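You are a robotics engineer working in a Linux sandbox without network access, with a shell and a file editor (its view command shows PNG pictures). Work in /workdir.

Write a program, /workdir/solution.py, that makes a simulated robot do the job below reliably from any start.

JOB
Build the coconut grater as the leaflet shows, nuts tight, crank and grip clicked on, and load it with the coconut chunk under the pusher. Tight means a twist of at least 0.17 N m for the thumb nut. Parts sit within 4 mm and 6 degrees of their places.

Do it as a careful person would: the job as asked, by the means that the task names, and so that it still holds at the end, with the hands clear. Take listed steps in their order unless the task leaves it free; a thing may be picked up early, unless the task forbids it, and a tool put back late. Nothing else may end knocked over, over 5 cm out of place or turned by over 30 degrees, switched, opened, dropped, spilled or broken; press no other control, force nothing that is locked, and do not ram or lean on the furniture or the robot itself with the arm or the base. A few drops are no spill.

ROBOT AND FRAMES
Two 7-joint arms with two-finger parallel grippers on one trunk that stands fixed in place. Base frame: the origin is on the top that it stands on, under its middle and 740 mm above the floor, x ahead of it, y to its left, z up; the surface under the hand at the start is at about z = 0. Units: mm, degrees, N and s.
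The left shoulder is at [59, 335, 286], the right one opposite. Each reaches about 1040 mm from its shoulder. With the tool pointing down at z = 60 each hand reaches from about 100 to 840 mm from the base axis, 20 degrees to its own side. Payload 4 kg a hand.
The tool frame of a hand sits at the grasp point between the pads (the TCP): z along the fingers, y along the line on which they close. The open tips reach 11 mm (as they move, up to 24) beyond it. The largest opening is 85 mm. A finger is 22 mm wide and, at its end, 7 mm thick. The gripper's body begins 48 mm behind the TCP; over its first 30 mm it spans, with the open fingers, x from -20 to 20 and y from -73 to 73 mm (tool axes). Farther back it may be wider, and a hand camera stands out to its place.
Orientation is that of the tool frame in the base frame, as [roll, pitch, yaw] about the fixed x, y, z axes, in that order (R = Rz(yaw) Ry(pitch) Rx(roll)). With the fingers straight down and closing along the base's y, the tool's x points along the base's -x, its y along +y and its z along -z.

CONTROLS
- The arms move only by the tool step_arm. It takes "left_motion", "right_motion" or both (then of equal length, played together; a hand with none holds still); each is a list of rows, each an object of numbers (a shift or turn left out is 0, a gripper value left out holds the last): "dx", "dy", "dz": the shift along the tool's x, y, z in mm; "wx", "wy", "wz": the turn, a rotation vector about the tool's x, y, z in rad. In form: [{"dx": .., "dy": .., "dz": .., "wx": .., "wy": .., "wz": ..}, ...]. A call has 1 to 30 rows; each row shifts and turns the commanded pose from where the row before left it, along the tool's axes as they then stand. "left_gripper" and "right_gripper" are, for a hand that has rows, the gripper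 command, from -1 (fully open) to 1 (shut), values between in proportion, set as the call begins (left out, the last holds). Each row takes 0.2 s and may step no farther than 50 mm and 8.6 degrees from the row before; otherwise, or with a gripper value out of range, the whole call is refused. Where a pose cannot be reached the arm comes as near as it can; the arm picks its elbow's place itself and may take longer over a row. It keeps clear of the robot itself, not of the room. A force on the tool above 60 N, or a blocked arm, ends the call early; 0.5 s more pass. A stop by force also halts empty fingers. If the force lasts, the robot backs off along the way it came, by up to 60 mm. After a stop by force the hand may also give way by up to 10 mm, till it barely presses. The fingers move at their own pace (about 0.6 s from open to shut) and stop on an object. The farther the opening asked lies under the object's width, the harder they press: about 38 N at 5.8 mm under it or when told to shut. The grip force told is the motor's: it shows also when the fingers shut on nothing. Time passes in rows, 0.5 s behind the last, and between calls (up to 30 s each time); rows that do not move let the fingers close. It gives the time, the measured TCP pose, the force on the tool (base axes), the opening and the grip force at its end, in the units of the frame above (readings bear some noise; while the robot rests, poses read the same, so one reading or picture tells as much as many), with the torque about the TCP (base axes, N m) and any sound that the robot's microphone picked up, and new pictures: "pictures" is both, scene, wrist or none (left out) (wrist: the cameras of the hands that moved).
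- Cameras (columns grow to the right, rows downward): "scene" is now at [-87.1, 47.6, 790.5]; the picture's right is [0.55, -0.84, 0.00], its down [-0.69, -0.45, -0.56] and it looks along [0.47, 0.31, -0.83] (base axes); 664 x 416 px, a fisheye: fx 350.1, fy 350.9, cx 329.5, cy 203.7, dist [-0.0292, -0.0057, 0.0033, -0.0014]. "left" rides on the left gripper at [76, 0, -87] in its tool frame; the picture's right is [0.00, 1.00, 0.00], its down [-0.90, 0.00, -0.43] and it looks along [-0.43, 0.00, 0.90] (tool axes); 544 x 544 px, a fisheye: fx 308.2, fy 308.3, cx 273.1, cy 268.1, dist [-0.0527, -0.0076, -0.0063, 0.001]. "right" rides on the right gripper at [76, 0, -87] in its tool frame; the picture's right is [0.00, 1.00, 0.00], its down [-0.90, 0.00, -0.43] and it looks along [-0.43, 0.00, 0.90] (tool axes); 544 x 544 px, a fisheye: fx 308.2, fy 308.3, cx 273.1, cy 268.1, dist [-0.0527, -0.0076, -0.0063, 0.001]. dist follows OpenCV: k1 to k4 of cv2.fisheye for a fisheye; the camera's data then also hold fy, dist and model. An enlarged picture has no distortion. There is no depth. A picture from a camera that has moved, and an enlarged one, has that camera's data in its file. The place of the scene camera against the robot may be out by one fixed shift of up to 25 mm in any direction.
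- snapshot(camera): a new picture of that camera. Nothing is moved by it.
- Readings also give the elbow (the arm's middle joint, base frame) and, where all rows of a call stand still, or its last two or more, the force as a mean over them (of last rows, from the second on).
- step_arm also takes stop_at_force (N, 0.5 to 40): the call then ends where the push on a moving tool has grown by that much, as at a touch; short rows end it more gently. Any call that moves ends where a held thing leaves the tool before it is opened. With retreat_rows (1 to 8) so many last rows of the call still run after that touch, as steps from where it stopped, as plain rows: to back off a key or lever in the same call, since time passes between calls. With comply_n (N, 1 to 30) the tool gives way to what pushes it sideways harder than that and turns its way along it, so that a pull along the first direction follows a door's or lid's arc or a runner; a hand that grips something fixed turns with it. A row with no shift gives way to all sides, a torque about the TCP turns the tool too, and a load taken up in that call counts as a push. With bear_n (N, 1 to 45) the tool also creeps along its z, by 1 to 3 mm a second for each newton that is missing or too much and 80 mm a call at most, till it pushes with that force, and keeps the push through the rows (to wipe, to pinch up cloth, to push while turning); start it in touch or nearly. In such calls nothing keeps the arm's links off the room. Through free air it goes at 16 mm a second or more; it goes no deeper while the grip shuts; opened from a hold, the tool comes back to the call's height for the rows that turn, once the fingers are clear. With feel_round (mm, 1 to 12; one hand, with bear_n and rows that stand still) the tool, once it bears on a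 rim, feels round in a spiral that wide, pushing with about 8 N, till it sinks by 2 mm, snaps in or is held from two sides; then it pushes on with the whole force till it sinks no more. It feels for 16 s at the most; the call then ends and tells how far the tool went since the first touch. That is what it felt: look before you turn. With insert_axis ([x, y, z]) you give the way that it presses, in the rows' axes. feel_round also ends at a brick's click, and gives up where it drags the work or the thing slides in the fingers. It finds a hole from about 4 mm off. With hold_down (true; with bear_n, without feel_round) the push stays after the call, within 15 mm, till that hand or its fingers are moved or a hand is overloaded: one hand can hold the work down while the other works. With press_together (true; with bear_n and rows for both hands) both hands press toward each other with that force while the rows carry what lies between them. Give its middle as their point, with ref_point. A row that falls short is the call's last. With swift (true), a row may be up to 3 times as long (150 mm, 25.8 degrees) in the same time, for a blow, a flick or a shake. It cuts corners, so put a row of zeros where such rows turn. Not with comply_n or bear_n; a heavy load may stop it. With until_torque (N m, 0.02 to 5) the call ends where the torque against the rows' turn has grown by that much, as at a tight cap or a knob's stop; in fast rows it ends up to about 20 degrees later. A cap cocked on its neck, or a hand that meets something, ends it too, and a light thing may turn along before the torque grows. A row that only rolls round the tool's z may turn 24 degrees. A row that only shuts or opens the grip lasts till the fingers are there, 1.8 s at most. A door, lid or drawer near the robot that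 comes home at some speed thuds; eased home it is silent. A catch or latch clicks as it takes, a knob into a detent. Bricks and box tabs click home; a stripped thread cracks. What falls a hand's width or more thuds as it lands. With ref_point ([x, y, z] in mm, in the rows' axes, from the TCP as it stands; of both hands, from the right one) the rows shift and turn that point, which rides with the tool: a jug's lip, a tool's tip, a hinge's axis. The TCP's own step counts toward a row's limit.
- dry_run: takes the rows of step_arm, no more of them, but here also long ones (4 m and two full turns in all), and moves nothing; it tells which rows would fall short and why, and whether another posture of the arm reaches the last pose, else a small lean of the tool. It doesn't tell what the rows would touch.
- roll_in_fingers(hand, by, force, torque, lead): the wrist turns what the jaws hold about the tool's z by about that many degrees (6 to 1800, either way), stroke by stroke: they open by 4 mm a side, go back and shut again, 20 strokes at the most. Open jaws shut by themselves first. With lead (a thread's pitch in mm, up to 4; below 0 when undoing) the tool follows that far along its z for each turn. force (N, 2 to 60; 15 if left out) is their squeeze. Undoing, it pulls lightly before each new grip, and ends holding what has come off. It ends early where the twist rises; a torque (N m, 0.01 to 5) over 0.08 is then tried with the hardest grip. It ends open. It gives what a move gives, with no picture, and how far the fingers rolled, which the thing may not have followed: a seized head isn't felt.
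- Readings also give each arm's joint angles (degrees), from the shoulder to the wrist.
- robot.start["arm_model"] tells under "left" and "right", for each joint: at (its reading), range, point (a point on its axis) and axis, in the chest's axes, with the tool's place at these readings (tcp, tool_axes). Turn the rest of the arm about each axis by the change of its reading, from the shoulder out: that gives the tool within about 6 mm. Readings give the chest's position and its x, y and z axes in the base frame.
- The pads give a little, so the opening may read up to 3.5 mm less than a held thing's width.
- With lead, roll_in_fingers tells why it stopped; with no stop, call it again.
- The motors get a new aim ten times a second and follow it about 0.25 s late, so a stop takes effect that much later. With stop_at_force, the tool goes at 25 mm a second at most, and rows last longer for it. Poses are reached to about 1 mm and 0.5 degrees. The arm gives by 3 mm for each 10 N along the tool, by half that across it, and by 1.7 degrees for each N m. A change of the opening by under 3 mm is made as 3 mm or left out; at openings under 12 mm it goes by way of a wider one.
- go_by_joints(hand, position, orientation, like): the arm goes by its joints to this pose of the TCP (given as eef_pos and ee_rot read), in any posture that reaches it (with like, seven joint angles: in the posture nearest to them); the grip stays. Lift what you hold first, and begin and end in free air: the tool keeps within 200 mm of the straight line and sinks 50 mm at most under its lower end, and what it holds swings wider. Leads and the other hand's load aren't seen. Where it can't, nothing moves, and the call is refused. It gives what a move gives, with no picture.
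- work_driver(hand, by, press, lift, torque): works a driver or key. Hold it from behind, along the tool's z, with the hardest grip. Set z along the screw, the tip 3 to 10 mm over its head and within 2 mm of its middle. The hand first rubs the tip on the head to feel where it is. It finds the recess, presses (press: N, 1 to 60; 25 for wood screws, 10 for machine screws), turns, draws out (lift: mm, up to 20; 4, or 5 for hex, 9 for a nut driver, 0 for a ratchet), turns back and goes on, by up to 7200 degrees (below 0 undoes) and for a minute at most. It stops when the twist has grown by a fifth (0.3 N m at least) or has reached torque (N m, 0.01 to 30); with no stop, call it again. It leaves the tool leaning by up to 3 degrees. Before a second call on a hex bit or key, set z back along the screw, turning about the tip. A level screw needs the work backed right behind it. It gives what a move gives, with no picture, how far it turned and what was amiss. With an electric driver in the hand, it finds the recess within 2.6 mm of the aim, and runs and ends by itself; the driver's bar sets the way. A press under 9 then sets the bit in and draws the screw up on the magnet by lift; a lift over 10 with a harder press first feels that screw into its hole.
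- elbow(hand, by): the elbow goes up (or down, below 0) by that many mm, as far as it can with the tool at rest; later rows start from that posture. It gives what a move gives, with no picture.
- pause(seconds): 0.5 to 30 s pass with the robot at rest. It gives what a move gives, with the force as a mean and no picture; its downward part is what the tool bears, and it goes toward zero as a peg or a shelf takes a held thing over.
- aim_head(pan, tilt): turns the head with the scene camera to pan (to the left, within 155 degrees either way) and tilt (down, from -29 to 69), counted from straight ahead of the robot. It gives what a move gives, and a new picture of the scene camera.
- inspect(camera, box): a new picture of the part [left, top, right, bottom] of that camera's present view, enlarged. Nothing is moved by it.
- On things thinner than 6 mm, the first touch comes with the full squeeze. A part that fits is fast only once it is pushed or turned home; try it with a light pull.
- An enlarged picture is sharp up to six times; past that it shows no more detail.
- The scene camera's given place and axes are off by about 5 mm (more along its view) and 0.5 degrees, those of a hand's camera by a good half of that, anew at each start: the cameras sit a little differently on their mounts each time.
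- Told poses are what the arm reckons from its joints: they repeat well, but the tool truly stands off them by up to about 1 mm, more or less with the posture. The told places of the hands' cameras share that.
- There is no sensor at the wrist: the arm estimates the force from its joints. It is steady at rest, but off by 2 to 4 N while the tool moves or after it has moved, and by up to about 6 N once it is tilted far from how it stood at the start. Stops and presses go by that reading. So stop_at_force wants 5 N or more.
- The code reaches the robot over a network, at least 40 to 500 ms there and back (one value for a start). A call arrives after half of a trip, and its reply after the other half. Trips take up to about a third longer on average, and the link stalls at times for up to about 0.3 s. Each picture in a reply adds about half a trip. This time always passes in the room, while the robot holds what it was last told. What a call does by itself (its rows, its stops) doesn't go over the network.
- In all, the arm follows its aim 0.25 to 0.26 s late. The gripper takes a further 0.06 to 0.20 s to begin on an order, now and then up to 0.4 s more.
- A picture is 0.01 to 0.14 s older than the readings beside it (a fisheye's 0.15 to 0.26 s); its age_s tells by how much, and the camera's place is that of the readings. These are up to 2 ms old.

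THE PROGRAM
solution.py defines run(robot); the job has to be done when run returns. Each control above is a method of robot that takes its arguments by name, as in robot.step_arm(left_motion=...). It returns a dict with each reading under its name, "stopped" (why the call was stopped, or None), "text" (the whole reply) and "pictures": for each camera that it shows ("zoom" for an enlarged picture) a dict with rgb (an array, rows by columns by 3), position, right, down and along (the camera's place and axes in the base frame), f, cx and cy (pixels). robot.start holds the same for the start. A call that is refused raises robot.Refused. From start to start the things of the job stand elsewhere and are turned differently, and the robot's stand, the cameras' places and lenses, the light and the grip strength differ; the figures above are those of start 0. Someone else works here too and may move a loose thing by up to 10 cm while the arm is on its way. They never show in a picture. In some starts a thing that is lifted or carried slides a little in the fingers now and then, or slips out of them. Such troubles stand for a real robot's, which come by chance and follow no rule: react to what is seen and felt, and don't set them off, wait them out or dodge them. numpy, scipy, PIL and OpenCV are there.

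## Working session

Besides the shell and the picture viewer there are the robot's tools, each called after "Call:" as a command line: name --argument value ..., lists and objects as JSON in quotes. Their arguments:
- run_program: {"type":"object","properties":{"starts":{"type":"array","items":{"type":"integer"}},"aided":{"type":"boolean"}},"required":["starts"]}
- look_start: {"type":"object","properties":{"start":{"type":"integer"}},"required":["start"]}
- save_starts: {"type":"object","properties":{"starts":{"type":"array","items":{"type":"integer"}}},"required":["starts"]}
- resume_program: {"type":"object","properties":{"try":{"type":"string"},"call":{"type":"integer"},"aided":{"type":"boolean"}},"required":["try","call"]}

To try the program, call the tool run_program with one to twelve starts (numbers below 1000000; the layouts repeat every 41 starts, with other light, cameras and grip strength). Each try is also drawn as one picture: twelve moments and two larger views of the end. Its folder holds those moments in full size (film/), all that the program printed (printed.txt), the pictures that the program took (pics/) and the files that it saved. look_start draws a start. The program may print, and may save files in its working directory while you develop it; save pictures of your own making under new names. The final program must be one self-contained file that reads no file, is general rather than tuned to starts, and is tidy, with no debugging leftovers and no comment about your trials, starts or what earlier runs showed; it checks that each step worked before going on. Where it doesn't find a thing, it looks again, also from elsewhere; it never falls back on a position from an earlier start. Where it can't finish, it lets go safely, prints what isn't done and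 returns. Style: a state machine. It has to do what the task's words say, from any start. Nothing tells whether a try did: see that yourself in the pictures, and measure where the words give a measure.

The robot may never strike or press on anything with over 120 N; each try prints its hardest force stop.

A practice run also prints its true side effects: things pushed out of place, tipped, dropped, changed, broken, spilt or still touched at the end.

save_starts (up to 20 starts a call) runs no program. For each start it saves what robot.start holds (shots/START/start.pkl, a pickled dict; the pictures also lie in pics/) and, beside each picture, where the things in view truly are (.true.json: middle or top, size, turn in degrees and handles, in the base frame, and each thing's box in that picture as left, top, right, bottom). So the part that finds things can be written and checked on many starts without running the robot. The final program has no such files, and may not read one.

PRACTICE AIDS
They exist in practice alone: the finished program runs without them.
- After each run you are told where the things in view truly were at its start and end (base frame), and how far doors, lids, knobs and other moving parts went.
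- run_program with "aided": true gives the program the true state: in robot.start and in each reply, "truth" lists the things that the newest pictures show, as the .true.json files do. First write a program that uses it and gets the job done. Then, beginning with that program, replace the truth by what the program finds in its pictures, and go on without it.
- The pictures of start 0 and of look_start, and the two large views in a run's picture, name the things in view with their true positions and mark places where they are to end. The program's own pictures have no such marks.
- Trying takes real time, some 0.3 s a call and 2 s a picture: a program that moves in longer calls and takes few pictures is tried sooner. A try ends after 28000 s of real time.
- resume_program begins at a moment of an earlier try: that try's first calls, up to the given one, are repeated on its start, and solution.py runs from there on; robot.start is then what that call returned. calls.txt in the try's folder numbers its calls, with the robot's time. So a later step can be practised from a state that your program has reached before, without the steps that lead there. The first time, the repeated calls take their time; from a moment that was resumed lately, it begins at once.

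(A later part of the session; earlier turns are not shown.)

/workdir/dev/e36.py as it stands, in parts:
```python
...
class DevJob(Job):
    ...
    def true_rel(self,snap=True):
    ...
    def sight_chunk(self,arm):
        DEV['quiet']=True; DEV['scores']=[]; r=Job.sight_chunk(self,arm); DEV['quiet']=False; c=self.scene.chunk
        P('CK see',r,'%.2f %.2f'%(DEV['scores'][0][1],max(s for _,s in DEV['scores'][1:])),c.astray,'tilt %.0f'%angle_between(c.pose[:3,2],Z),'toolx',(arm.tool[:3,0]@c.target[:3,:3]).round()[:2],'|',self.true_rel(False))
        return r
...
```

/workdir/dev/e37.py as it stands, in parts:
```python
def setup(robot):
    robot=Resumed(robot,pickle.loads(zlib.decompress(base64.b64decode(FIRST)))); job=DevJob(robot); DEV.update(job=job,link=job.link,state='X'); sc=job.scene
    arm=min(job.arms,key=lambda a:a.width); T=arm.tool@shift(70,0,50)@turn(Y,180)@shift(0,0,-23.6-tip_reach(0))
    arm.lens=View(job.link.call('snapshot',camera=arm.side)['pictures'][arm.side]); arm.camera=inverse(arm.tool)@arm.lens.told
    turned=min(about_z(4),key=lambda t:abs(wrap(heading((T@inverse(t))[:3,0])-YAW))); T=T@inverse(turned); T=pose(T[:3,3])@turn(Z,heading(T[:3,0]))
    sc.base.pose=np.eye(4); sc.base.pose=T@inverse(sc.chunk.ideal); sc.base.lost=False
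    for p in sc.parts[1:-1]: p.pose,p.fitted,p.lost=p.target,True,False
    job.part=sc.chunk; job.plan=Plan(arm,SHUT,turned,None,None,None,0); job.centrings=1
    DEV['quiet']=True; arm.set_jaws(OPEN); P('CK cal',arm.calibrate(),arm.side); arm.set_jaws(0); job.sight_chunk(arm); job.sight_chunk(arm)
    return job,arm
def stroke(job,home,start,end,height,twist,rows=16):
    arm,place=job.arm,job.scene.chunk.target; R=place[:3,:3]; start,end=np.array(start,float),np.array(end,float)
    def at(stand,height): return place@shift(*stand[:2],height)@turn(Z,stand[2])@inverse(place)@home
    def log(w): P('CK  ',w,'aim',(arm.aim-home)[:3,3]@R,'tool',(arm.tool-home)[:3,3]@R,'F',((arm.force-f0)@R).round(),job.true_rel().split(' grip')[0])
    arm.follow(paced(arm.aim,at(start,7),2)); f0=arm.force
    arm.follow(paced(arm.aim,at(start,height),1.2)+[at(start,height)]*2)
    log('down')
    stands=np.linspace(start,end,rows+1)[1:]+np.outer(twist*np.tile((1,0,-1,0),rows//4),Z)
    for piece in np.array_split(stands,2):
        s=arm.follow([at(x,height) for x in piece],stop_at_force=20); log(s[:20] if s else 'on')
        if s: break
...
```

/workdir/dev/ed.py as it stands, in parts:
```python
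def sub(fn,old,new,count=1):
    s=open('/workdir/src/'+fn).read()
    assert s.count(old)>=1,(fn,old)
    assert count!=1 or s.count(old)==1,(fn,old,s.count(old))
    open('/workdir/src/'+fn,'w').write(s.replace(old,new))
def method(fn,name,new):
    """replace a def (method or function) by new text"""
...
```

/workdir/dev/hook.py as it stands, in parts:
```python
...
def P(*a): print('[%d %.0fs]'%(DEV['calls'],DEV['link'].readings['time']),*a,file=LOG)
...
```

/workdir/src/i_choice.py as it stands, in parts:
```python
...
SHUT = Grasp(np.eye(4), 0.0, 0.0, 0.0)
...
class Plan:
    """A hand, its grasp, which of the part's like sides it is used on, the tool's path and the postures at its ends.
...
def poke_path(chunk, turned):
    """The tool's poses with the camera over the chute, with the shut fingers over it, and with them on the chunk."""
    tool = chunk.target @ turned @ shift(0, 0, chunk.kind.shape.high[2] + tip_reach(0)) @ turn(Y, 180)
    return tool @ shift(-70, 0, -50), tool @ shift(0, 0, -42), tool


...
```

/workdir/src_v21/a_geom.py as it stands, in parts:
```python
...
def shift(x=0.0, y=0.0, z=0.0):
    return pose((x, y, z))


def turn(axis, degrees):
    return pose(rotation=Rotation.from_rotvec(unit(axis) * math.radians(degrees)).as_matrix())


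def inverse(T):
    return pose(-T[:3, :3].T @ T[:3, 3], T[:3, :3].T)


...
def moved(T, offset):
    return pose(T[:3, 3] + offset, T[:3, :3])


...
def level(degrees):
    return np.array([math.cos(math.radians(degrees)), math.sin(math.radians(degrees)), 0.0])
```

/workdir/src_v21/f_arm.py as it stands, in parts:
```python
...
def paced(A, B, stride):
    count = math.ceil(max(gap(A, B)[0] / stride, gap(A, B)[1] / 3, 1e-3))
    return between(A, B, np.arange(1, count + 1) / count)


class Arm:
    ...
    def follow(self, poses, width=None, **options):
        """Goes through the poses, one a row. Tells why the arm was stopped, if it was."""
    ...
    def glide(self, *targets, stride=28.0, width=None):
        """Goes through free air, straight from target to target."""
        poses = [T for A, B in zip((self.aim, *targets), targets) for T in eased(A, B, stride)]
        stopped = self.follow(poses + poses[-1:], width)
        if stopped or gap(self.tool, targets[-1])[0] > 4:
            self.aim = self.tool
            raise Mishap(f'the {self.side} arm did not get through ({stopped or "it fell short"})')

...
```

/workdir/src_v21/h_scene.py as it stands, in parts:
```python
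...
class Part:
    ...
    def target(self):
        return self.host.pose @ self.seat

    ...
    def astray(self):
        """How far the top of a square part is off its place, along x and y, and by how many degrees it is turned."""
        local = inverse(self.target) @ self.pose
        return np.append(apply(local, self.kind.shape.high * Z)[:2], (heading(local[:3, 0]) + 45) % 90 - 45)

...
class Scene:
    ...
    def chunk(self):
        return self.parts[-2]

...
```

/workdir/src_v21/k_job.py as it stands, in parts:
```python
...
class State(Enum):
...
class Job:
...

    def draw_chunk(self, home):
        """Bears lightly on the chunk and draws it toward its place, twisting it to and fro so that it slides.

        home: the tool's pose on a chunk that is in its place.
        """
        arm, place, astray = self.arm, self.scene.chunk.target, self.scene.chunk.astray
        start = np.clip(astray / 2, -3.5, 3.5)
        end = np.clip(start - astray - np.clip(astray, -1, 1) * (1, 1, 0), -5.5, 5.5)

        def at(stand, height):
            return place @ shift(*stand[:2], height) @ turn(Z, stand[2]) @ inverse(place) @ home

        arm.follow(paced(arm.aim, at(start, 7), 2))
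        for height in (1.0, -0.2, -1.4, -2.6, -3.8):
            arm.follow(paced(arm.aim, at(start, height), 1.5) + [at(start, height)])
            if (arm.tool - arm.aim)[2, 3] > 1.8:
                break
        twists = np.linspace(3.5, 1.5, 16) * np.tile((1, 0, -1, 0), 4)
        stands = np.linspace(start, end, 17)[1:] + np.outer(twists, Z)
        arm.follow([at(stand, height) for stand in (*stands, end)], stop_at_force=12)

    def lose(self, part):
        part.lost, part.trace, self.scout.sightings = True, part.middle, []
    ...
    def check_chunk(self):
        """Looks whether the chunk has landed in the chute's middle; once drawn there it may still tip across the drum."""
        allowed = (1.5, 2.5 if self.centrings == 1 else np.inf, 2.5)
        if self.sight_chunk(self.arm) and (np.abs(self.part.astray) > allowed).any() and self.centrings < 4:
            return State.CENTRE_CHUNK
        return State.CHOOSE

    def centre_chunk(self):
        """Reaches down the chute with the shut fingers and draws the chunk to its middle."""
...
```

```bash
cd /workdir; grep "CK " runs/080_start602/log.txt | cut -c1-200; grep -n "CHUNK\b\|chunk" src/c_parts.py | head; grep -n "HOOD" -A12 src/c_parts.py | head -50
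```

```text
[4 1570s] CK cal True left
[6 1574s] CK see True 0.88 0.84 [-3.8 -7.1 -2.1] tilt 11 toolx [-1. -0.] |  hood [ 0.1 -1.2] y-0 chunk [-5.   0.5] y1 t39 grip 2.6
[7 1574s] CK see True 0.91 0.87 [-3.7 -6.9 -1.8] tilt 11 toolx [-1. -0.] |  hood [ 0.1 -1.2] y-0 chunk [-5.   0.5] y1 t39 grip 2.6
[7 1574s] CK try 2 3.2 -3.8 2.5
[12 1586s] CK   down aim [-2.  -2.  -3.8] tool [-2.1 -1.6  0.4] F [-2. -1.  8.]  hood [ 0.1 -1.2] y1 chunk [-3.9  1.4] y-1 t3
[14 1589s] CK   on aim [ 0.6  0.  -3.8] tool [ 0.4 -0.2  0.7] F [-2. -2.  8.]  hood [ 2.2 -0.4] y1 chunk [-3.9  1.4] y0 t1
[16 1592s] CK   on aim [ 3.2  2.  -3.8] tool [2.4 1.6 0.8] F [-2. -2.  9.]  hood [3.4 1.5] y1 chunk [-3.9  1.4] y0 t2
[20 1599s] CK see True 0.92 0.98 [-3.9  0.6  0.4] tilt 0 toolx [-1.  0.] |  hood [ 0.1 -1.2] y1 chunk [-3.9  1.4] y0 t2 grip 2.5
[20 1599s] CK try 4 5 -3.8 0
[25 1609s] CK   down aim [-4.   0.3 -3.8] tool [-4.   0.1  0.3] F [-2. -1. 11.]  hood [ 0.2 -0.2] y1 chunk [-3.9  1.4] y0 t1
[27 1612s] CK   on aim [ 0.5 -0.  -3.8] tool [-0.4  0.   0.8] F [-4. -1. 11.]  hood [ 4.2 -0.6] y1 chunk [-3.9  1.4] y0 t2
[29 1615s] CK   on aim [ 5.  -0.3 -3.8] tool [4.3 0.5 1.3] F [-5. -0. 12.]  hood [8.3 0. ] y1 chunk [-3.9  1.4] y0 t4
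[33 1623s] CK see True 0.92 0.99 [-3.5  0.9  0.4] tilt 0 toolx [-1.  0.] |  hood [ 0.2 -0.2] y1 chunk [-3.9  1.4] y0 t2 grip 1.5
[33 1623s] CK try 4 5 -3.8 3
[38 1633s] CK   down aim [-4.   0.5 -3.8] tool [-3.6  1.1  0.2] F [-2. -1. 12.]  hood [ 0.2 -0.2] y1 chunk [-3.8  2.4] y0 t1
[40 1636s] CK   on aim [ 0.5  0.  -3.8] tool [0.8 0.9 0.8] F [-4. -0. 12.]  hood [ 3.2 -0.5] y1 chunk [-2.8  2.3] y2 t2
[42 1639s] CK   on aim [ 5.  -0.5 -3.8] tool [5.  0.7 1.2] F [-5. -0. 13.]  hood [ 7.2 -0.9] y1 chunk [-3.8  2.4] y2 t3
[46 1646s] CK see True 0.90 0.99 [-3.2  1.1  2.3] tilt 0 toolx [-1. -0.] |  hood [ 0.2 -0.2] y1 chunk [-2.9  1.3] y2 t1 grip 1.5
[46 1646s] CK try 4 5 -1.6 0
[51 1656s] CK   down aim [-4.   0.6 -1.6] tool [-2.5  0.8  0.6] F [-2.  0.  8.]  hood [ 0.2 -0.2] y1 chunk [-2.9  1.3] y2 t1
[53 1659s] CK   on aim [ 0.5 -0.  -1.6] tool [1.1 0.  0.8] F [-4.  1.  8.]  hood [ 3.2 -0.5] y1 chunk [-2.9  1.3] y2 t2
[55 1662s] CK   on aim [ 5.  -0.6 -1.6] tool [5.8 0.6 1.4] F [-5.  1.  9.]  hood [ 8.2 -1. ] y1 chunk [-3.8  2.4] y2 t3
[59 1669s] CK see True 0.89 1.00 [-2.9  0.8  2.1] tilt 0 toolx [-1. -0.] |  hood [ 0.2 -0.2] y1 chunk [-3.   0.3] y2 t1 grip 0.5
[59 1669s] CK try 4 5 -1.6 3
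[64 1679s] CK   down aim [-4.   0.4 -1.6] tool [-2.2  0.2  0.2] F [-2. -1. 10.]  hood [ 0.2 -0.2] y1 chunk [-2.9  1.3] y2 t1
[66 1682s] CK   on aim [ 0.5 -0.  -1.6] tool [2.4 0.3 1. ] F [-3. -0. 10.]  hood [ 4.2 -0.6] y1 chunk [-2.8  2.3] y2 t1
[68 1685s] CK   on aim [ 5.  -0.4 -1.6] tool [ 6.8 -0.3  1.1] F [-5.  2.  9.]  hood [ 7.2 -0.9] y1 chunk [-2.9  1.3] y2 t3
[72 1692s] CK see True 0.90 0.99 [-2.9  0.9  2.1] tilt 0 toolx [-1. -0.] |  hood [ 0.2 -0.2] y1 chunk [-2.9  1.3] y2 t1 grip 0.5
[72 1692s] CK try 4 5 -6 4
[77 1702s] CK   down aim [-4.   0.4 -6. ] tool [-1.   0.9  0.3] F [-3. -2. 17.]  hood [1.3 0.7] y1 chunk [-2.9  1.3] y2 t0
[79 1706s] CK   on aim [ 0.5  0.  -6. ] tool [3.5 0.6 0.6] F [-4. -2. 18.]  hood [4.3 0.4] y2 chunk [-2.9  1.3] y3 t1
[81 1709s] CK   on aim [ 5.  -0.4 -6. ] tool [7.2 0.5 0.8] F [-5. -0. 17.]  hood [7.3 0.1] y1 chunk [-3.9  1.4] y4 t2
281:        'chunk': Kind(
282:            'coconut chunk', [('white', 0), ('brown', 20.7)], 0.88,
```

```bash
cd /workdir; sed -n 281,288p src/c_parts.py; grep -n "'hood': Kind" -A16 src/c_parts.py; python3 - <<'EOF'
s=open('dev/e37.py').read()
s=s[:s.index('def stroke')]+'''
def stroke(job,home,start,end,height,twists):
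    arm,place=job.arm,job.scene.chunk.target; R=place[:3,:3]; start,end=np.array(start,float),np.array(end,float)
    def at(stand,height): return place@shift(*stand[:2],height)@turn(Z,stand[2])@inverse(place)@home
    def log(w): P('CK  ',w,'aim',(arm.aim-home)[:3,3]@R,'tool',(arm.tool-home)[:3,3]@R,'F',((arm.force-f0)@R).round(),job.true_rel())
    arm.follow(paced(arm.aim,at(start,7),2)); f0=arm.force
    arm.follow(paced(arm.aim,at(start,height),1.2)+[at(start,height)]*2)
    log('down')
    last=start
    for stand in np.linspace(start,end,len(twists)+1)[1:]+np.outer(twists,Z):
        n=int(abs(stand[2]-last[2])//4)+2
        s=arm.follow([at(x,height) for x in np.linspace(last,stand,n)[1:]],stop_at_force=20); log('%s %s'%(stand[2],s[:20] if s else '')); last=stand
        if s: break
def run(robot):
    job,arm=setup(robot); c=job.scene.chunk
    for height,twists in ((-2.6,(8,-8,8,-8,0)),(-2.6,(15,-15,15,-15,0))):
        x=c.astray[0]; y=np.clip(c.astray[1]/2,-2,2); P('CK try',height,twists,np.degrees(arm.joints).round())
        job.draw_chunk=lambda home:stroke(job,home,(x*0.75,y,0),(-x*0.25,-y,0),height,twists)
        job.centre_chunk(); job.sight_chunk(arm)
'''
open('dev/e37.py','w').write(s)
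EOF
python3 dev/build.py dev e36.py e37a.py e37.py
```

```text
        'chunk': Kind(
            'coconut chunk', [('white', 0), ('brown', 20.7)], 0.88,
            Shape([block((-11.9, -11.9, 0), (11.9, 11.9, 20.8), 2), block((-11.9, -11.9, 20.8), (11.9, 11.9, 23.6), 1.2)]),
            [box((-12, -12, 0), (12, 12, 24))], about_z(4),
            grasps((0, 0, 23.6), -Z, X, 24, 6.5, leans)[::2] + all_round((0, 0, 12), X, 24, -3)[::2]
            + all_round((0, 0, 12), Z, 24, -3, cost=1)[:8],
            [-Z, X, Z], delicate=True),
        'pusher': Kind(
246:        'hood': Kind(
247-            'feed hood', [('green', 0)], 0.72,
248-            Shape([housing(0, 1), tube(17.2, 20.7, 24, 77.8, 4),
249-                   *(block((-12.1, min(29 * s, 66.1 * s), 0.2), (12.1, max(29 * s, 66.1 * s), 7.8), 0.8) for s in both),
250-                   *(mark((0, s * 56, 7.8), Z, 3.7) for s in both)]),
251-            [box((-28, -32, 0), (28, 32, 18)), box((-28, -26, 18), (28, 26, 32)), box((-21, -21, 32), (21, 21, 78)),
252-             box((-12, -66, 0), (12, 66, 8))], about_z(1),
253-            [g for closing in (X, Y) for g in grasps((0, 0, 62), -Z, closing, 41.5, 12, leans)
254-             + all_round((0, 0, 52), closing, 41.5, step=45)] + all_round((0, 0, 22), X, 56, 9, 45),
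255-            [-Z, Z, *(np.multiply(down, (s, s, 1)) for down in (X, (0.99, 0, 0.16), (0, 0.84, 0.54)) for s in both)],
256-            twin=(turn(Z, 180), ends)),
257-        'nut': Kind(
258-            'thumb nut', [('brass', 0)], 0.88,
259-            Shape([lathe([(3.3, 0), (8, 0), (8, 12.8), (12.4, 12.8), (12.4, 23.7), (4.3, 23.7), (3.3, 22.7), (3.3, 0)])]),
260-            [rod(8, 0, 12.6), rod(12.4, 12.6, 24)], about_z(12),
261-            grasps((0, 0, 18), -Z, X, 24, 8)[:1] + all_round((0, 0, 18), X, 24, 5)[::2] + all_round((0, 0, 12), Z, 24, 3, 360, 2)
262-            + grasps((0, 0, 2.8), Z, X, 16, 9.2, (45,), 18, fitting=False),
3489 lines
```

Call:
resume_program --try "077_start602" --call 677 --aided true

```text
start 602: the program ran to its end; ended at 1634 s after 45 calls; force stops 0; side effects: none; picture: runs/081_start602/film.png
truly, at the start (base frame, mm): green grater base middle [395.0, 123.0, 23.0], turned -84.0 degrees; white catch bowl middle [406.0, 416.0, 21.0], turned 68.0 degrees; square post middle [503.0, 11.0, 51.0], turned -68.0 degrees; lock pin middle [312.0, -53.0, 9.0], turned 161.0 degrees; drum cradle middle [453.0, 293.0, 35.0], turned -87.0 degrees; grater drum middle [231.0, 53.0, 46.0], turned 160.0 degrees; feed hood middle [188.0, 403.0, 39.0], turned 96.0 degrees; coconut chunk middle [542.0, 154.0, 12.0], turned 98.0 degrees; wooden pusher middle [249.0, -15.0, 35.0], turned -97.0 degrees; thumb nut middle [358.0, -150.0, 12.0], turned -145.0 degrees; thumb nut middle [298.0, -125.0, 12.0], turned 45.0 degrees; grater crank middle [199.0, -120.0, 11.0], turned -172.0 degrees; crank grip middle [457.0, -68.0, 11.0], turned 53.0 degrees; brass top nut middle [380.0, -220.0, 11.0], turned -90.0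 degrees; rusty cone middle [450.0, -220.0, 26.0], turned -90.0 degrees; pimento mill middle [400.0, -330.0, 81.0], turned -90.0 degrees
truly, at the end (base frame, mm): green grater base middle [395.0, 123.0, 23.0], turned -84.0 degrees; white catch bowl middle [392.0, 156.0, 37.0], turned 103.0 degrees; square post middle [399.0, 83.0, 67.0], turned -85.0 degrees; lock pin middle [390.0, 83.0, 32.0], turned -84.0 degrees; drum cradle middle [399.0, 83.0, 136.0], turned -85.0 degrees; grater drum middle [400.0, 69.0, 150.0], turned -175.0 degrees; feed hood middle [399.0, 83.0, 190.0], turned -84.0 degrees; coconut chunk middle [400.0, 84.0, 187.0], turned 111.0 degrees; wooden pusher middle [249.0, -15.0, 35.0], turned -97.0 degrees; thumb nut middle [343.0, 78.0, 171.0], turned 176.0 degrees; thumb nut middle [455.0, 88.0, 171.0], turned -11.0 degrees; grater crank middle [406.0, 21.0, 117.0], turned 11.0 degrees; crank grip middle [409.0, 6.0, 82.0], turned 5.0 degrees; rusty cone middle [450.0, -220.0, 26.0], turned -90.0 degrees; brass top nut middle [381.0, -229.0, 11.0], turned -93.0 degrees; coconut grater leaflet middle [684.0, 180.0, 133.0], turned -90.0 degrees
```

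```bash
cd /workdir; grep "CK " runs/081_start602/log.txt | cut -c1-200
```

```text
[4 1570s] CK cal True left
[6 1574s] CK see True 0.88 0.86 [-3.8 -7.  -2. ] tilt 11 toolx [-1. -0.] |  hood [ 0.1 -1.2] y-0 chunk [-5.   0.5] y1 t39 grip 2.6
[7 1574s] CK see True 0.92 0.86 [-3.7 -6.9 -2. ] tilt 11 toolx [-1. -0.] |  hood [ 0.1 -1.2] y-0 chunk [-5.   0.5] y1 t39 grip 2.6
[7 1574s] CK try -2.6 (8, -8, 8, -8, 0) [  42.   23.   -0.   83.    0.   73. -138.]
[12 1585s] CK   down aim [-2.8 -2.  -2.6] tool [-2.6 -1.3  0.5] F [-2. -1.  8.]  hood [ 0.1 -1.2] y1 chunk [-4.   0.4] y0 t5 grip 4.6
[14 1587s] CK   8.0  aim [-2.  -1.2 -2.6] tool [-1.8 -0.4  0.4] F [-3. -0.  7.]  hood [ 0.1 -1.2] y1 chunk [-4.   0.4] y6 t2 grip 4.6
[16 1590s] CK   -8.0  aim [-1.3 -0.4 -2.6] tool [-1.7 -0.2  0.4] F [-1. -2.  8.]  hood [0.3 0.8] y-0 chunk [-4.   0.4] y2 t1 grip 3.5
[18 1592s] CK   8.0  aim [-0.6  0.4 -2.6] tool [-0.2  1.   0.8] F [-2. -1.  8.]  hood [ 0.2 -0.2] y1 chunk [-2.9  1.3] y13 t0 grip 4.5
[20 1595s] CK   -8.0  aim [ 0.2  1.2 -2.6] tool [0.1 1.3 0.8] F [-2. -2.  8.]  hood [ 0.2 -0.2] y-0 chunk [-1.8  2.2] y3 t0 grip 3.5
[22 1597s] CK   0.0  aim [ 0.9  2.  -2.6] tool [0.7 2.  0.8] F [-1. -2.  8.]  hood [0.3 0.8] y1 chunk [-1.8  2.2] y10 t0 grip 3.5
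[26 1604s] CK see True 0.90 1.00 [-1.8  1.4 10.3] tilt 4 toolx [-1.  0.] |  hood [ 0.1 -1.2] y-0 chunk [-1.8  2.2] y11 t4 grip 3.5
[26 1604s] CK try -2.6 (15, -15, 15, -15, 0) [  43.   23.    1.   83.   -0.   74. -137.]
[31 1613s] CK   down aim [-1.3  0.7 -2.6] tool [-1.3  1.6  0.8] F [-1.  0.  8.]  hood [ 0.2 -0.2] y1 chunk [-1.8  2.2] y10 t1 grip 3.5
[33 1615s] CK   15.0  aim [-1.   0.4 -2.6] tool [-0.2  1.3  0.9] F [-1.  1.  8.]  hood [ 1.2 -0.3] y1 chunk [-1.9  1.2] y21 t1 grip 3.5
[35 1618s] CK   -15.0  aim [-0.6  0.1 -2.6] tool [-0.2 -0.2  1. ] F [-1. -0.  8.]  hood [1.3 0.7] y-0 chunk [-1.8  2.2] y16 t0 grip 2.5
[37 1621s] CK   15.0  aim [-0.3 -0.1 -2.6] tool [0.3 1.3 0.7] F [ 2. -0.  7.]  hood [ 0.1 -1.2] y1 chunk [-0.8  2.1] y23 t1 grip 2.5
[39 1624s] CK   -15.0  aim [ 0.1 -0.4 -2.6] tool [-0.1  0.9  0.7] F [-0.  0.  9.]  hood [ 1.2 -0.3] y-0 chunk [-1.8  2.2] y5 t0 grip 1.4
[41 1626s] CK   0.0  aim [ 0.4 -0.7 -2.6] tool [0.6 0.8 0.7] F [0. 0. 8.]  hood [ 0.2 -0.2] y-0 chunk [-0.8  2.1] y16 t2 grip 1.5
[45 1634s] CK see True 0.90 0.96 [-1.2  0.7 14.8] tilt 0 toolx [-1.  0.] |  hood [ 0.2 -0.2] y1 chunk [-0.9  1.1] y15 t2 grip 2.5
```

```bash
cd /workdir; sed -n '/    def follow/,/    def look(/p' src/f_arm.py | head -75; sed -n 626,640p src/k_job.py; grep -n "centrings" src/*.py
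```

```text
    def follow(self, poses, width=None, **options):
        """Goes through the poses, one a row. Tells why the arm was stopped, if it was."""
        if width is not None:
            options[f'{self.side}_gripper'] = float(np.clip(1 - 2 * width / OPEN, -1, 1))
        for first in range(0, len(poses), 30):
            rows = []
            for T in poses[first:first + 30]:
                twist = to_twist(inverse(self.aim) @ T).round(7)
                rows.append(dict(zip(('dx', 'dy', 'dz', 'wx', 'wy', 'wz'), twist.tolist())))
                self.aim = T
            stopped = self.link.call('step_arm', **{f'{self.side}_motion': rows}, **options)['stopped']
            if stopped:
                self.aim = self.tool
                return stopped
        return None

    def glide(self, *targets, stride=28.0, width=None):
        """Goes through free air, straight from target to target."""
        poses = [T for A, B in zip((self.aim, *targets), targets) for T in eased(A, B, stride)]
        stopped = self.follow(poses + poses[-1:], width)
        if stopped or gap(self.tool, targets[-1])[0] > 4:
            self.aim = self.tool
            raise Mishap(f'the {self.side} arm did not get through ({stopped or "it fell short"})')

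    def feel(self, target, force, stride=5.0):
        """Goes slowly toward the target; tells whether something stopped it."""
        return bool(self.follow(paced(self.aim, target, stride), stop_at_force=force))

    def set_jaws(self, width):
        self.follow([self.aim] * 3, width)

    def back_out(self):
        """Goes gently back along the way that the hand came in by."""
        self.aim, targets, self.way_out = self.tool, self.way_out, []
        return not any(self.feel(target, 25) for target in targets)

    def go(self, goal, more_legs=0):
        """Goes straight to a posture by the joints, in legs so short that the robot keeps to that way."""
        start, self.balked = self.joints, None
        count = math.ceil((np.abs(goal - start) / np.radians((40, 40, 40, 40, 40, 40, 80))).max()) + more_legs
        for joints in np.linspace(start, goal, count + 1)[1:]:
            T = self.tool_at(joints)
            angles = Rotation.from_matrix(T[:3, :3]).as_euler('xyz', degrees=True)
            try:
                stopped = self.link.call('go_by_joints', hand=self.side, position=T[:3, 3].tolist(),
                                         orientation=angles.tolist(), like=np.degrees(joints).tolist())['stopped']
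            except self.link.robot.Refused:
                self.balked = joints
                return False
            self.aim = self.tool
            if stopped:
                raise Mishap(f'the {self.side} arm was stopped on its way ({stopped})')
            if np.abs(self.joints - joints).max() > 0.2:
                return False
        return True

    def look(self, points):
            self.let_go()
            self.seated(arm.look(np.concatenate([crank.extent(), crank.host.extent()])))
        self.let_go_of_chute()
        return State.CHOOSE

    def go_to_chunk(self):
        self.part, self.centrings = self.scene.chunk, 1
        for self.plan in Planner(self.scene, self.part, self.arms).poke_plans():
            if self.body.reach(self.arm, self.plan.first):
                self.arm.set_jaws(0)
                return State.CHECK_CHUNK
        return State.CHOOSE

    def check_chunk(self):
        """Looks whether the chunk has landed in the chute's middle; once drawn there it may still tip across the drum."""
src/k_job.py:48:        self.mishaps = self.turnings = self.centrings = 0
src/k_job.py:323:        if self.scene.due is self.scene.pusher and not self.centrings:
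src/k_job.py:632:        self.part, self.centrings = self.scene.chunk, 1
src/k_job.py:641:        allowed = (1.5, 2.5 if self.centrings == 1 else np.inf, 2.5)
src/k_job.py:642:        if self.sight_chunk(self.arm) and (np.abs(self.part.astray) > allowed).any() and self.centrings < 4:
src/k_job.py:649:        self.centrings += 1
```

```bash
cd /workdir; cat > /tmp/edit.py <<'EOF'
exec(open('/workdir/dev/ed.py').read())
method('k_job.py','draw_chunk','''    def draw_chunk(self, home):
        """Bears lightly on the chunk and turns it square; to draw it along, twists it to and fro so that it slides.

        home: the tool's pose on a chunk that is in its place.
        """
        arm, place, astray = self.arm, self.scene.chunk.target, self.scene.chunk.astray
        start = np.clip(astray * (0.7, 0.33, 0.5), (-3.5, -2.3, -9), (3.5, 2.3, 9))
        end = start * ((-0.45, -1, -1) if self.off_middle else (1, 1, -1.4))

        def at(stand, height):
            return place @ shift(*stand[:2], height) @ turn(Z, stand[2]) @ inverse(place) @ home

        arm.follow(paced(arm.aim, at(start, 7), 2))
        arm.aim = arm.tool
        for height in (1.0, -0.2, -1.4, -2.6, -3.8):
            arm.follow(paced(arm.aim, at(start, height), 1.5) + [at(start, height)])
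            if (arm.tool - arm.aim)[2, 3] > 1.8:
                break
        twists = self.off_middle * np.linspace(8, 3, 24) * np.sin(np.arange(1, 25) * np.pi / 4)
        stands = np.linspace(start, end, 25)[1:] + np.outer(twists, Z)
        arm.follow([at(stand, height) for stand in (*stands, end)], stop_at_force=12)
''')
method('k_job.py','check_chunk','''    def check_chunk(self):
        """Looks whether the chunk lies square in the chute's middle; the last tries are kept for turning it."""
        if self.centrings > MOST_CENTRINGS or not self.sight_chunk(self.arm):
            return State.CHOOSE
        along, across, turned = np.abs(self.part.astray) > (1.8, 3.5, 3)
        self.off_middle = bool(along or across) and self.centrings <= MOST_CENTRINGS - 3
        return State.CENTRE_CHUNK if self.off_middle or turned else State.CHOOSE
''')
sub('k_job.py',"        self.mishaps = self.turnings = self.centrings = 0\n","        self.mishaps = self.turnings = self.centrings = 0\n        self.off_middle = False\n")
EOF
python3 /tmp/edit.py; grep -n "^MOST_" src/*.py; cat dev/ed.py | head -20; diff src/k_job.py src_v21/k_job.py | head -80
```

```text
src/i_choice.py:20:MOST_MOVES = 24
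def sub(fn,old,new,count=1):
    s=open('/workdir/src/'+fn).read()
    assert s.count(old)>=1,(fn,old)
    assert count!=1 or s.count(old)==1,(fn,old,s.count(old))
    open('/workdir/src/'+fn,'w').write(s.replace(old,new))
def method(fn,name,new):
    """replace a def (method or function) by new text"""
    import re
    s=open('/workdir/src/'+fn).read()
    ms=list(re.finditer(r'^( *)def %s\('%name,s,re.M)); assert len(ms)==1,(name,len(ms))
    m=ms[0]; ind=len(m.group(1)); lines=s[m.start():].split('\n'); n=1
    while n<len(lines) and (not lines[n].strip() or len(lines[n])-len(lines[n].lstrip())>ind): n+=1
    while not lines[n-1].strip(): n-=1
    open('/workdir/src/'+fn,'w').write(s[:m.start()]+new.strip('\n')+'\n'+'\n'.join(lines[n:]))
49d48
<         self.off_middle = False
198c197
<         """Bears lightly on the chunk and turns it square; to draw it along, twists it to and fro so that it slides.
---
>         """Bears lightly on the chunk and draws it toward its place, twisting it to and fro so that it slides.
203,204c202,203
<         start = np.clip(astray * (0.7, 0.33, 0.5), (-3.5, -2.3, -9), (3.5, 2.3, 9))
<         end = start * ((-0.45, -1, -1) if self.off_middle else (1, 1, -1.4))
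---
>         start = np.clip(astray / 2, -3.5, 3.5)
>         end = np.clip(start - astray - np.clip(astray, -1, 1) * (1, 1, 0), -5.5, 5.5)
210d208
<         arm.aim = arm.tool
215,216c213,214
<         twists = self.off_middle * np.linspace(8, 3, 24) * np.sin(np.arange(1, 25) * np.pi / 4)
<         stands = np.linspace(start, end, 25)[1:] + np.outer(twists, Z)
---
>         twists = np.linspace(3.5, 1.5, 16) * np.tile((1, 0, -1, 0), 4)
>         stands = np.linspace(start, end, 17)[1:] + np.outer(twists, Z)
642,647c640,644
<         """Looks whether the chunk lies square in the chute's middle; the last tries are kept for turning it."""
<         if self.centrings > MOST_CENTRINGS or not self.sight_chunk(self.arm):
<             return State.CHOOSE
<         along, across, turned = np.abs(self.part.astray) > (1.8, 3.5, 3)
<         self.off_middle = bool(along or across) and self.centrings <= MOST_CENTRINGS - 3
<         return State.CENTRE_CHUNK if self.off_middle or turned else State.CHOOSE
---
>         """Looks whether the chunk has landed in the chute's middle; once drawn there it may still tip across the drum."""
>         allowed = (1.5, 2.5 if self.centrings == 1 else np.inf, 2.5)
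>         if self.sight_chunk(self.arm) and (np.abs(self.part.astray) > allowed).any() and self.centrings < 4:
>             return State.CENTRE_CHUNK
>         return State.CHOOSE
```

```bash
cd /workdir; cat > /tmp/edit.py <<'EOF'
exec(open('/workdir/dev/ed.py').read())
sub('k_job.py',"if self.centrings > MOST_CENTRINGS or not self.sight_chunk(self.arm):","if not self.sight_chunk(self.arm) or self.centrings > MOST_CENTRINGS:")
EOF
python3 /tmp/edit.py; sed -n 1,12p src/k_job.py; sed -n 16,22p src/i_choice.py; sed -i 's/^MOST_MOVES = 24$/MOST_MOVES = 24\nMOST_CENTRINGS = 8/' src/i_choice.py
python3 - <<'EOF'
s=open('dev/e37.py').read()
s=s[:s.index('def stroke')]+'''
def loop(job):
    job.centrings=1
    while job.check_chunk() is State.CENTRE_CHUNK:
        P('CK round',job.centrings,job.off_middle); job.centre_chunk()
def run(robot):
    job,arm=setup(robot); c=job.scene.chunk
    loop(job)
    look,above,home=poke_path(c,job.plan.turned); arm.glide(moved(above,10*Z))
    turned=job.plan.turned@turn(Z,-90); job.plan=Plan(arm,SHUT,turned,None,None,None,0)
    look,above,home=poke_path(c,turned); arm.glide(moved(above,10*Z)); arm.glide(look); P('CK disturb',np.degrees(arm.joints).round())
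    c.pose=c.target@shift(-4,7,0)@turn(Z,-6); job.off_middle=True; job.centre_chunk()
    loop(job)
'''
s=s.replace("; job.sight_chunk(arm); job.sight_chunk(arm)","; job.sight_chunk(arm)")
open('dev/e37.py','w').write(s)
EOF
python3 dev/build.py dev e36.py e37a.py e37.py
```

```text
# ----------------------------------------------------------------------------
# The job, as a state machine.
# ----------------------------------------------------------------------------

class State(Enum):
    START = auto()
    SURVEY = auto()
    SEARCH = auto()
    STUDY = auto()
    MAP = auto()
    CHOOSE = auto()
    APPROACH = auto()
SET_DOWN_PRICE = 6.0
FAILURE_PRICE = 4.0
NUDGE_PRICE = 6.0
TUMBLE_PRICE = 60.0
MOST_MOVES = 24


3488 lines
```

Call:
resume_program --try "077_start602" --call 677 --aided true

```text
start 602: the program ran to its end; ended at 1750 s after 87 calls; force stops 0; side effects: none; picture: runs/082_start602/film.png
truly, at the start (base frame, mm): green grater base middle [395.0, 123.0, 23.0], turned -84.0 degrees; white catch bowl middle [406.0, 416.0, 21.0], turned 68.0 degrees; square post middle [503.0, 11.0, 51.0], turned -68.0 degrees; lock pin middle [312.0, -53.0, 9.0], turned 161.0 degrees; drum cradle middle [453.0, 293.0, 35.0], turned -87.0 degrees; grater drum middle [231.0, 53.0, 46.0], turned 160.0 degrees; feed hood middle [188.0, 403.0, 39.0], turned 96.0 degrees; coconut chunk middle [542.0, 154.0, 12.0], turned 98.0 degrees; wooden pusher middle [249.0, -15.0, 35.0], turned -97.0 degrees; thumb nut middle [358.0, -150.0, 12.0], turned -145.0 degrees; thumb nut middle [298.0, -125.0, 12.0], turned 45.0 degrees; grater crank middle [199.0, -120.0, 11.0], turned -172.0 degrees; crank grip middle [457.0, -68.0, 11.0], turned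 53.0 degrees; brass top nut middle [380.0, -220.0, 11.0], turned -90.0 degrees; rusty cone middle [450.0, -220.0, 26.0], turned -90.0 degrees; pimento mill middle [400.0, -330.0, 81.0], turned -90.0 degrees
truly, at the end (base frame, mm): green grater base middle [395.0, 123.0, 23.0], turned -84.0 degrees; white catch bowl middle [392.0, 156.0, 37.0], turned 103.0 degrees; square post middle [399.0, 83.0, 67.0], turned -83.0 degrees; lock pin middle [390.0, 82.0, 32.0], turned -83.0 degrees; drum cradle middle [399.0, 83.0, 136.0], turned -83.0 degrees; grater drum middle [400.0, 69.0, 150.0], turned -173.0 degrees; feed hood middle [398.0, 83.0, 190.0], turned -83.0 degrees; coconut chunk middle [400.0, 83.0, 187.0], turned 96.0 degrees; wooden pusher middle [249.0, -15.0, 35.0], turned -97.0 degrees; thumb nut middle [343.0, 77.0, 171.0], turned 177.0 degrees; thumb nut middle [454.0, 90.0, 171.0], turned -10.0 degrees; grater crank middle [407.0, 21.0, 117.0], turned 17.0 degrees; crank grip middle [409.0, 6.0, 82.0], turned 6.0 degrees; brass top nut middle [381.0, -229.0, 11.0], turned -93.0 degrees; rusty cone middle [450.0, -220.0, 26.0], turned -90.0 degrees; coconut grater leaflet middle [684.0, 180.0, 133.0], turned -90.0 degrees
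```

```bash
cd /workdir; grep "CK " runs/082_start602/log.txt | cut -c1-200
```

```text
[4 1570s] CK cal True left
[6 1574s] CK see True 0.88 0.84 [-3.8 -7.1 -2.1] tilt 11 toolx [-1. -0.] |  hood [ 0.1 -1.2] y-0 chunk [-5.   0.5] y1 t39 grip 2.6
[7 1574s] CK see True 0.91 0.88 [-3.7 -6.9 -2. ] tilt 10 toolx [-1. -0.] |  hood [ 0.1 -1.2] y-0 chunk [-5.   0.5] y1 t39 grip 2.6
[7 1574s] CK round 1 True
[18 1599s] CK see True 0.91 0.99 [-4.2  5.  -0.2] tilt 6 toolx [-1.  0.] |  hood [ 0.1 -1.2] y1 chunk [-4.5  5.4] y0 t0 grip 4.5
[18 1599s] CK round 2 True
[29 1623s] CK see True 0.91 0.99 [-3.9  4.7  1.3] tilt 6 toolx [-1.  0.] |  hood [ 0.1 -1.2] y1 chunk [-3.5  5.4] y1 t0 grip 3.5
[29 1623s] CK round 3 True
[40 1646s] CK see True 0.92 0.99 [-2.8  4.7  1.3] tilt 6 toolx [-1.  0.] |  hood [ 0.1 -1.2] y1 chunk [-2.5  5.3] y2 t1 grip 3.5
[40 1646s] CK round 4 True
[51 1670s] CK see True 0.91 0.99 [-2.1  4.9  1.9] tilt 6 toolx [-1. -0.] |  hood [ 0.2 -0.2] y1 chunk [-1.6  4.2] y2 t1 grip 2.5
[51 1670s] CK round 5 True
[62 1693s] CK see True 0.89 0.98 [-1.1  4.7  1.7] tilt 6 toolx [-1. -0.] |  hood [ 1.2 -0.3] y1 chunk [-1.6  4.2] y1 t1 grip 2.5
[65 1704s] CK disturb [ 30.  12. -17. 101.   4.  68. -54.]
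[76 1726s] CK see True 0.89 1.00 [ -0.4   1.4 -12.1] tilt 1 toolx [0. 1.] |  hood [ 0.1 -1.2] y1 chunk [0.2 2. ] y-12 t2 grip 1.5
[76 1726s] CK round 1 False
[87 1750s] CK see True 0.90 1.00 [-0.3  1.2 -0.9] tilt 1 toolx [0. 1.] |  hood [ 0.1 -1.2] y2 chunk [0.2 2. ] y-1 t2 grip 2.5
```

```bash
cd /workdir; cat > /tmp/edit.py <<'EOF'
exec(open('/workdir/dev/ed.py').read())
sub('k_job.py','''        start = np.clip(astray * (0.7, 0.33, 0.5), (-3.5, -2.3, -9), (3.5, 2.3, 9))
        end = start * ((-0.45, -1, -1) if self.off_middle else (1, 1, -1.4))
''','''        start = np.clip(astray * (0.7, 0.5, 0.5), (-3.5, -2.5, -9), (3.5, 2.5, 9))
        across = 0.6 if abs(astray[1]) > 6 else -0.8 - 0.2 * self.centrings
        end = start * ((-0.45, max(across, -1.6), -1) if self.off_middle else (1, 1, -1.4))
''')
sub('k_job.py','''        home: the tool's pose on a chunk that is in its place.
''','''        A chunk that has tipped onto its edge comes to the middle by being pressed level.
        home: the tool's pose on a chunk that is in its place.
''')
sub('k_job.py',"np.linspace(8, 3, 24)","np.linspace(9, 5, 24)")
EOF
python3 /tmp/edit.py
python3 - <<'EOF'
s=open('dev/e37.py').read()
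s=s.replace("shift(-4,7,0)@turn(Z,-6)","shift(-4,5.5,0)@turn(Z,3)").replace("job.off_middle=True; job.centre_chunk()","job.off_middle=True; job.centrings=4; job.centre_chunk()")
open('dev/e37.py','w').write(s)
EOF
python3 dev/build.py dev e36.py e37a.py e37.py
```

```text
3490 lines
```

Call:
resume_program --try "077_start602" --call 677 --aided true

```text
start 602: the program ran to its end; ended at 1775 s after 99 calls; force stops 0; side effects: none; picture: runs/083_start602/film.png
truly, at the start (base frame, mm): green grater base middle [395.0, 123.0, 23.0], turned -84.0 degrees; white catch bowl middle [406.0, 416.0, 21.0], turned 68.0 degrees; square post middle [503.0, 11.0, 51.0], turned -68.0 degrees; lock pin middle [312.0, -53.0, 9.0], turned 161.0 degrees; drum cradle middle [453.0, 293.0, 35.0], turned -87.0 degrees; grater drum middle [231.0, 53.0, 46.0], turned 160.0 degrees; feed hood middle [188.0, 403.0, 39.0], turned 96.0 degrees; coconut chunk middle [542.0, 154.0, 12.0], turned 98.0 degrees; wooden pusher middle [249.0, -15.0, 35.0], turned -97.0 degrees; thumb nut middle [358.0, -150.0, 12.0], turned -145.0 degrees; thumb nut middle [298.0, -125.0, 12.0], turned 45.0 degrees; grater crank middle [199.0, -120.0, 11.0], turned -172.0 degrees; crank grip middle [457.0, -68.0, 11.0], turned 53.0 degrees; brass top nut middle [380.0, -220.0, 11.0], turned -90.0 degrees; rusty cone middle [450.0, -220.0, 26.0], turned -90.0 degrees; pimento mill middle [400.0, -330.0, 81.0], turned -90.0 degrees
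truly, at the end (base frame, mm): green grater base middle [395.0, 123.0, 23.0], turned -84.0 degrees; white catch bowl middle [392.0, 156.0, 37.0], turned 103.0 degrees; square post middle [399.0, 83.0, 67.0], turned -84.0 degrees; lock pin middle [390.0, 83.0, 32.0], turned -84.0 degrees; drum cradle middle [399.0, 83.0, 136.0], turned -84.0 degrees; grater drum middle [400.0, 69.0, 150.0], turned -174.0 degrees; feed hood middle [398.0, 83.0, 190.0], turned -84.0 degrees; coconut chunk middle [399.0, 82.0, 187.0], turned 93.0 degrees; wooden pusher middle [249.0, -15.0, 35.0], turned -97.0 degrees; thumb nut middle [343.0, 78.0, 171.0], turned 176.0 degrees; thumb nut middle [454.0, 89.0, 171.0], turned -11.0 degrees; grater crank middle [405.0, 21.0, 117.0], turned 157.0 degrees; crank grip middle [406.0, 5.0, 82.0], turned 5.0 degrees; brass top nut middle [381.0, -229.0, 11.0], turned -93.0 degrees; rusty cone middle [450.0, -220.0, 26.0], turned -90.0 degrees; coconut grater leaflet middle [684.0, 180.0, 133.0], turned -90.0 degrees
```

```bash
cd /workdir; grep "CK " runs/083_start602/log.txt | cut -c1-200
```

```text
[4 1570s] CK cal True left
[6 1574s] CK see True 0.88 0.84 [-3.8 -7.  -2. ] tilt 11 toolx [-1. -0.] |  hood [ 0.1 -1.2] y-0 chunk [-5.   0.5] y1 t39 grip 2.6
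[7 1574s] CK see True 0.92 0.87 [-3.7 -6.9 -2.1] tilt 11 toolx [-1. -0.] |  hood [ 0.1 -1.2] y-0 chunk [-5.   0.5] y1 t39 grip 2.6
[7 1574s] CK round 1 True
[18 1599s] CK see True 0.89 0.97 [-3.7  5.7  0.8] tilt 9 toolx [-1. -0.] |  hood [ 0.2 -0.2] y-0 chunk [-3.5  5.4] y1 t0 grip 1.5
[18 1599s] CK round 2 True
[29 1623s] CK see True 0.90 1.00 [-2.5  1.3  2.6] tilt 0 toolx [-1.  0.] |  hood [ 0.2 -0.2] y-0 chunk [-2.9  1.3] y2 t2 grip 1.5
[29 1623s] CK round 3 True
[40 1646s] CK see True 0.92 1.00 [-1.3  0.1  6. ] tilt 0 toolx [-1.  0.] |  hood [ 0.2 -0.2] y-0 chunk [-1.   0.1] y6 t2 grip 0.5
[40 1646s] CK round 4 False
[51 1670s] CK see True 0.92 1.00 [-1.7  0.1  1.5] tilt 0 toolx [-1. -0.] |  hood [ 0.2 -0.2] y-1 chunk [-2.   0.2] y2 t2 grip -0.5
[54 1680s] CK disturb [ 30.  11. -15. 101.   3.  68. -50.]
[65 1703s] CK see True 0.89 0.90 [-1.7 -2.4 -8.9] tilt 5 toolx [0. 1.] |  hood [ 0.1 -1.2] y-0 chunk [-1.1 -0.9] y-9 t2 grip 0.5
[65 1703s] CK round 1 False
[76 1726s] CK see True 0.91 0.95 [-2.3 -2.7 -5.9] tilt 5 toolx [0. 1.] |  hood [ 0.1 -1.2] y1 chunk [-2.2 -1.8] y-6 t2 grip 1.5
[76 1726s] CK round 2 True
[87 1750s] CK see True 0.87 0.99 [ -1.9  -1.6 -12.1] tilt 1 toolx [-0.  1.] |  hood [ 0.1 -1.2] y1 chunk [-1.1 -0.9] y-13 t1 grip 0.5
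[87 1750s] CK round 3 True
[99 1775s] CK see True 0.90 0.99 [ 1.   0.3 -2.6] tilt 0 toolx [-0.  1.] |  hood [ 0.1 -1.2] y1 chunk [1.1 0.9] y-3 t0 grip -0.6
```

```bash
cd /workdir; cat > /tmp/edit.py <<'EOF'
exec(open('/workdir/dev/ed.py').read())
sub('k_job.py',"comes to the middle by being pressed level.","is just pressed level; each new try draws a little farther.")
sub('k_job.py','''        end = start * ((-0.45, max(across, -1.6), -1) if self.off_middle else (1, 1, -1.4))
''','''        if self.off_middle:
            end = start * (-0.45, max(across, -1.6), -1)
        else:
            end = start * (1, 1, -1.2) - 3 * np.sign(start[2]) * Z
''')
sub('k_job.py','''        along, across, turned = np.abs(self.part.astray) > (1.8, 3.5, 3)
        self.off_middle = bool(along or across) and self.centrings <= MOST_CENTRINGS - 3
        return State.CENTRE_CHUNK if self.off_middle or turned else State.CHOOSE
''','''        along, across, turned = self.part.astray
        self.off_middle = math.hypot(along, 0.65 * across) > 2.3 and self.centrings <= MOST_CENTRINGS - 3
        return State.CENTRE_CHUNK if self.off_middle or abs(turned) > 3 else State.CHOOSE
''')
sub('i_choice.py',"MOST_MOVES = 24\nMOST_CENTRINGS = 8\n","MOST_MOVES = 24\n")
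sub('k_job.py',"class State(Enum):","MOST_CENTRINGS = 8\n\n\nclass State(Enum):")
EOF
python3 /tmp/edit.py; sed -n '/    def draw_chunk/,/    def lose/p' src/k_job.py; sed -n '/    def check_chunk/,/    def seat_pusher/p' src/k_job.py; sed -n '/    def recover/,/    def finish/p' src/k_job.py; python3 dev/build.py dev e36.py && timeout 200 python3 dev/smoke.py 2>&1 | tail -8
```

```text
    def draw_chunk(self, home):
        """Bears lightly on the chunk and turns it square; to draw it along, twists it to and fro so that it slides.

        A chunk that has tipped onto its edge is just pressed level; each new try draws a little farther.
        home: the tool's pose on a chunk that is in its place.
        """
        arm, place, astray = self.arm, self.scene.chunk.target, self.scene.chunk.astray
        start = np.clip(astray * (0.7, 0.5, 0.5), (-3.5, -2.5, -9), (3.5, 2.5, 9))
        across = 0.6 if abs(astray[1]) > 6 else -0.8 - 0.2 * self.centrings
        if self.off_middle:
            end = start * (-0.45, max(across, -1.6), -1)
        else:
            end = start * (1, 1, -1.2) - 3 * np.sign(start[2]) * Z

        def at(stand, height):
            return place @ shift(*stand[:2], height) @ turn(Z, stand[2]) @ inverse(place) @ home

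        arm.follow(paced(arm.aim, at(start, 7), 2))
        arm.aim = arm.tool
        for height in (1.0, -0.2, -1.4, -2.6, -3.8):
            arm.follow(paced(arm.aim, at(start, height), 1.5) + [at(start, height)])
            if (arm.tool - arm.aim)[2, 3] > 1.8:
                break
        twists = self.off_middle * np.linspace(9, 5, 24) * np.sin(np.arange(1, 25) * np.pi / 4)
        stands = np.linspace(start, end, 25)[1:] + np.outer(twists, Z)
        arm.follow([at(stand, height) for stand in (*stands, end)], stop_at_force=12)

    def lose(self, part):
    def check_chunk(self):
        """Looks whether the chunk lies square in the chute's middle; the last tries are kept for turning it."""
        if not self.sight_chunk(self.arm) or self.centrings > MOST_CENTRINGS:
            return State.CHOOSE
        along, across, turned = self.part.astray
        self.off_middle = math.hypot(along, 0.65 * across) > 2.3 and self.centrings <= MOST_CENTRINGS - 3
        return State.CENTRE_CHUNK if self.off_middle or abs(turned) > 3 else State.CHOOSE

    def centre_chunk(self):
        """Reaches down the chute with the shut fingers and draws the chunk to its middle."""
        arm, (look, above, home) = self.arm, poke_path(self.part, self.plan.turned)
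        self.centrings += 1
        arm.way_out = [look]
        arm.glide(above)
        arm.way_out = [above, look]
        if arm.feel(moved(home, 8 * Z), 8, 4.5) and (arm.tool - home)[2, 3] > 12:
            raise Mishap('the fingers met the chute')
        self.draw_chunk(home)
        arm.follow(paced(arm.aim, moved(arm.aim, 6 * Z), 2) + paced(moved(arm.aim, 6 * Z), moved(home, 12 * Z), 3))
        arm.glide(above, stride=10)
        arm.glide(look)
        arm.way_out = []
        return State.CHECK_CHUNK

    def seat_pusher(self):
    def recover(self):
        """Gets the hands clear, and goes on with what is still held or else with a fresh look."""
        part = self.part
        for arm in self.arms:
            arm.aim = arm.tool
        if self.scene.heights is None:
            return State.START if self.mishaps < 3 else State.FINISH
        if part and part.held is not None and not self.holding():
            part.pose = moved(self.arm.tool @ part.held, -(self.arm.tool[2, 3] - 20) * Z)
            part.held, self.arm.load = None, np.zeros((0, 4))
            self.lose(part)
        if self.plan:
            if part.held is None:
                self.arm.set_jaws(self.plan.grasp.opening)
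            if not self.arm.back_out() and part.held is not None:
                self.part.pose = self.arm.tool @ part.held
                self.let_go()
            self.let_go_of_chute()
        if part and part.held is not None:
            return State.CARRY
        return State.CHOOSE if self.mishaps < self.MOST_MISHAPS else State.FINISH

    def finish(self):
3467 lines
[675] Not done: pusher
[649] The grater is built and loaded.
```

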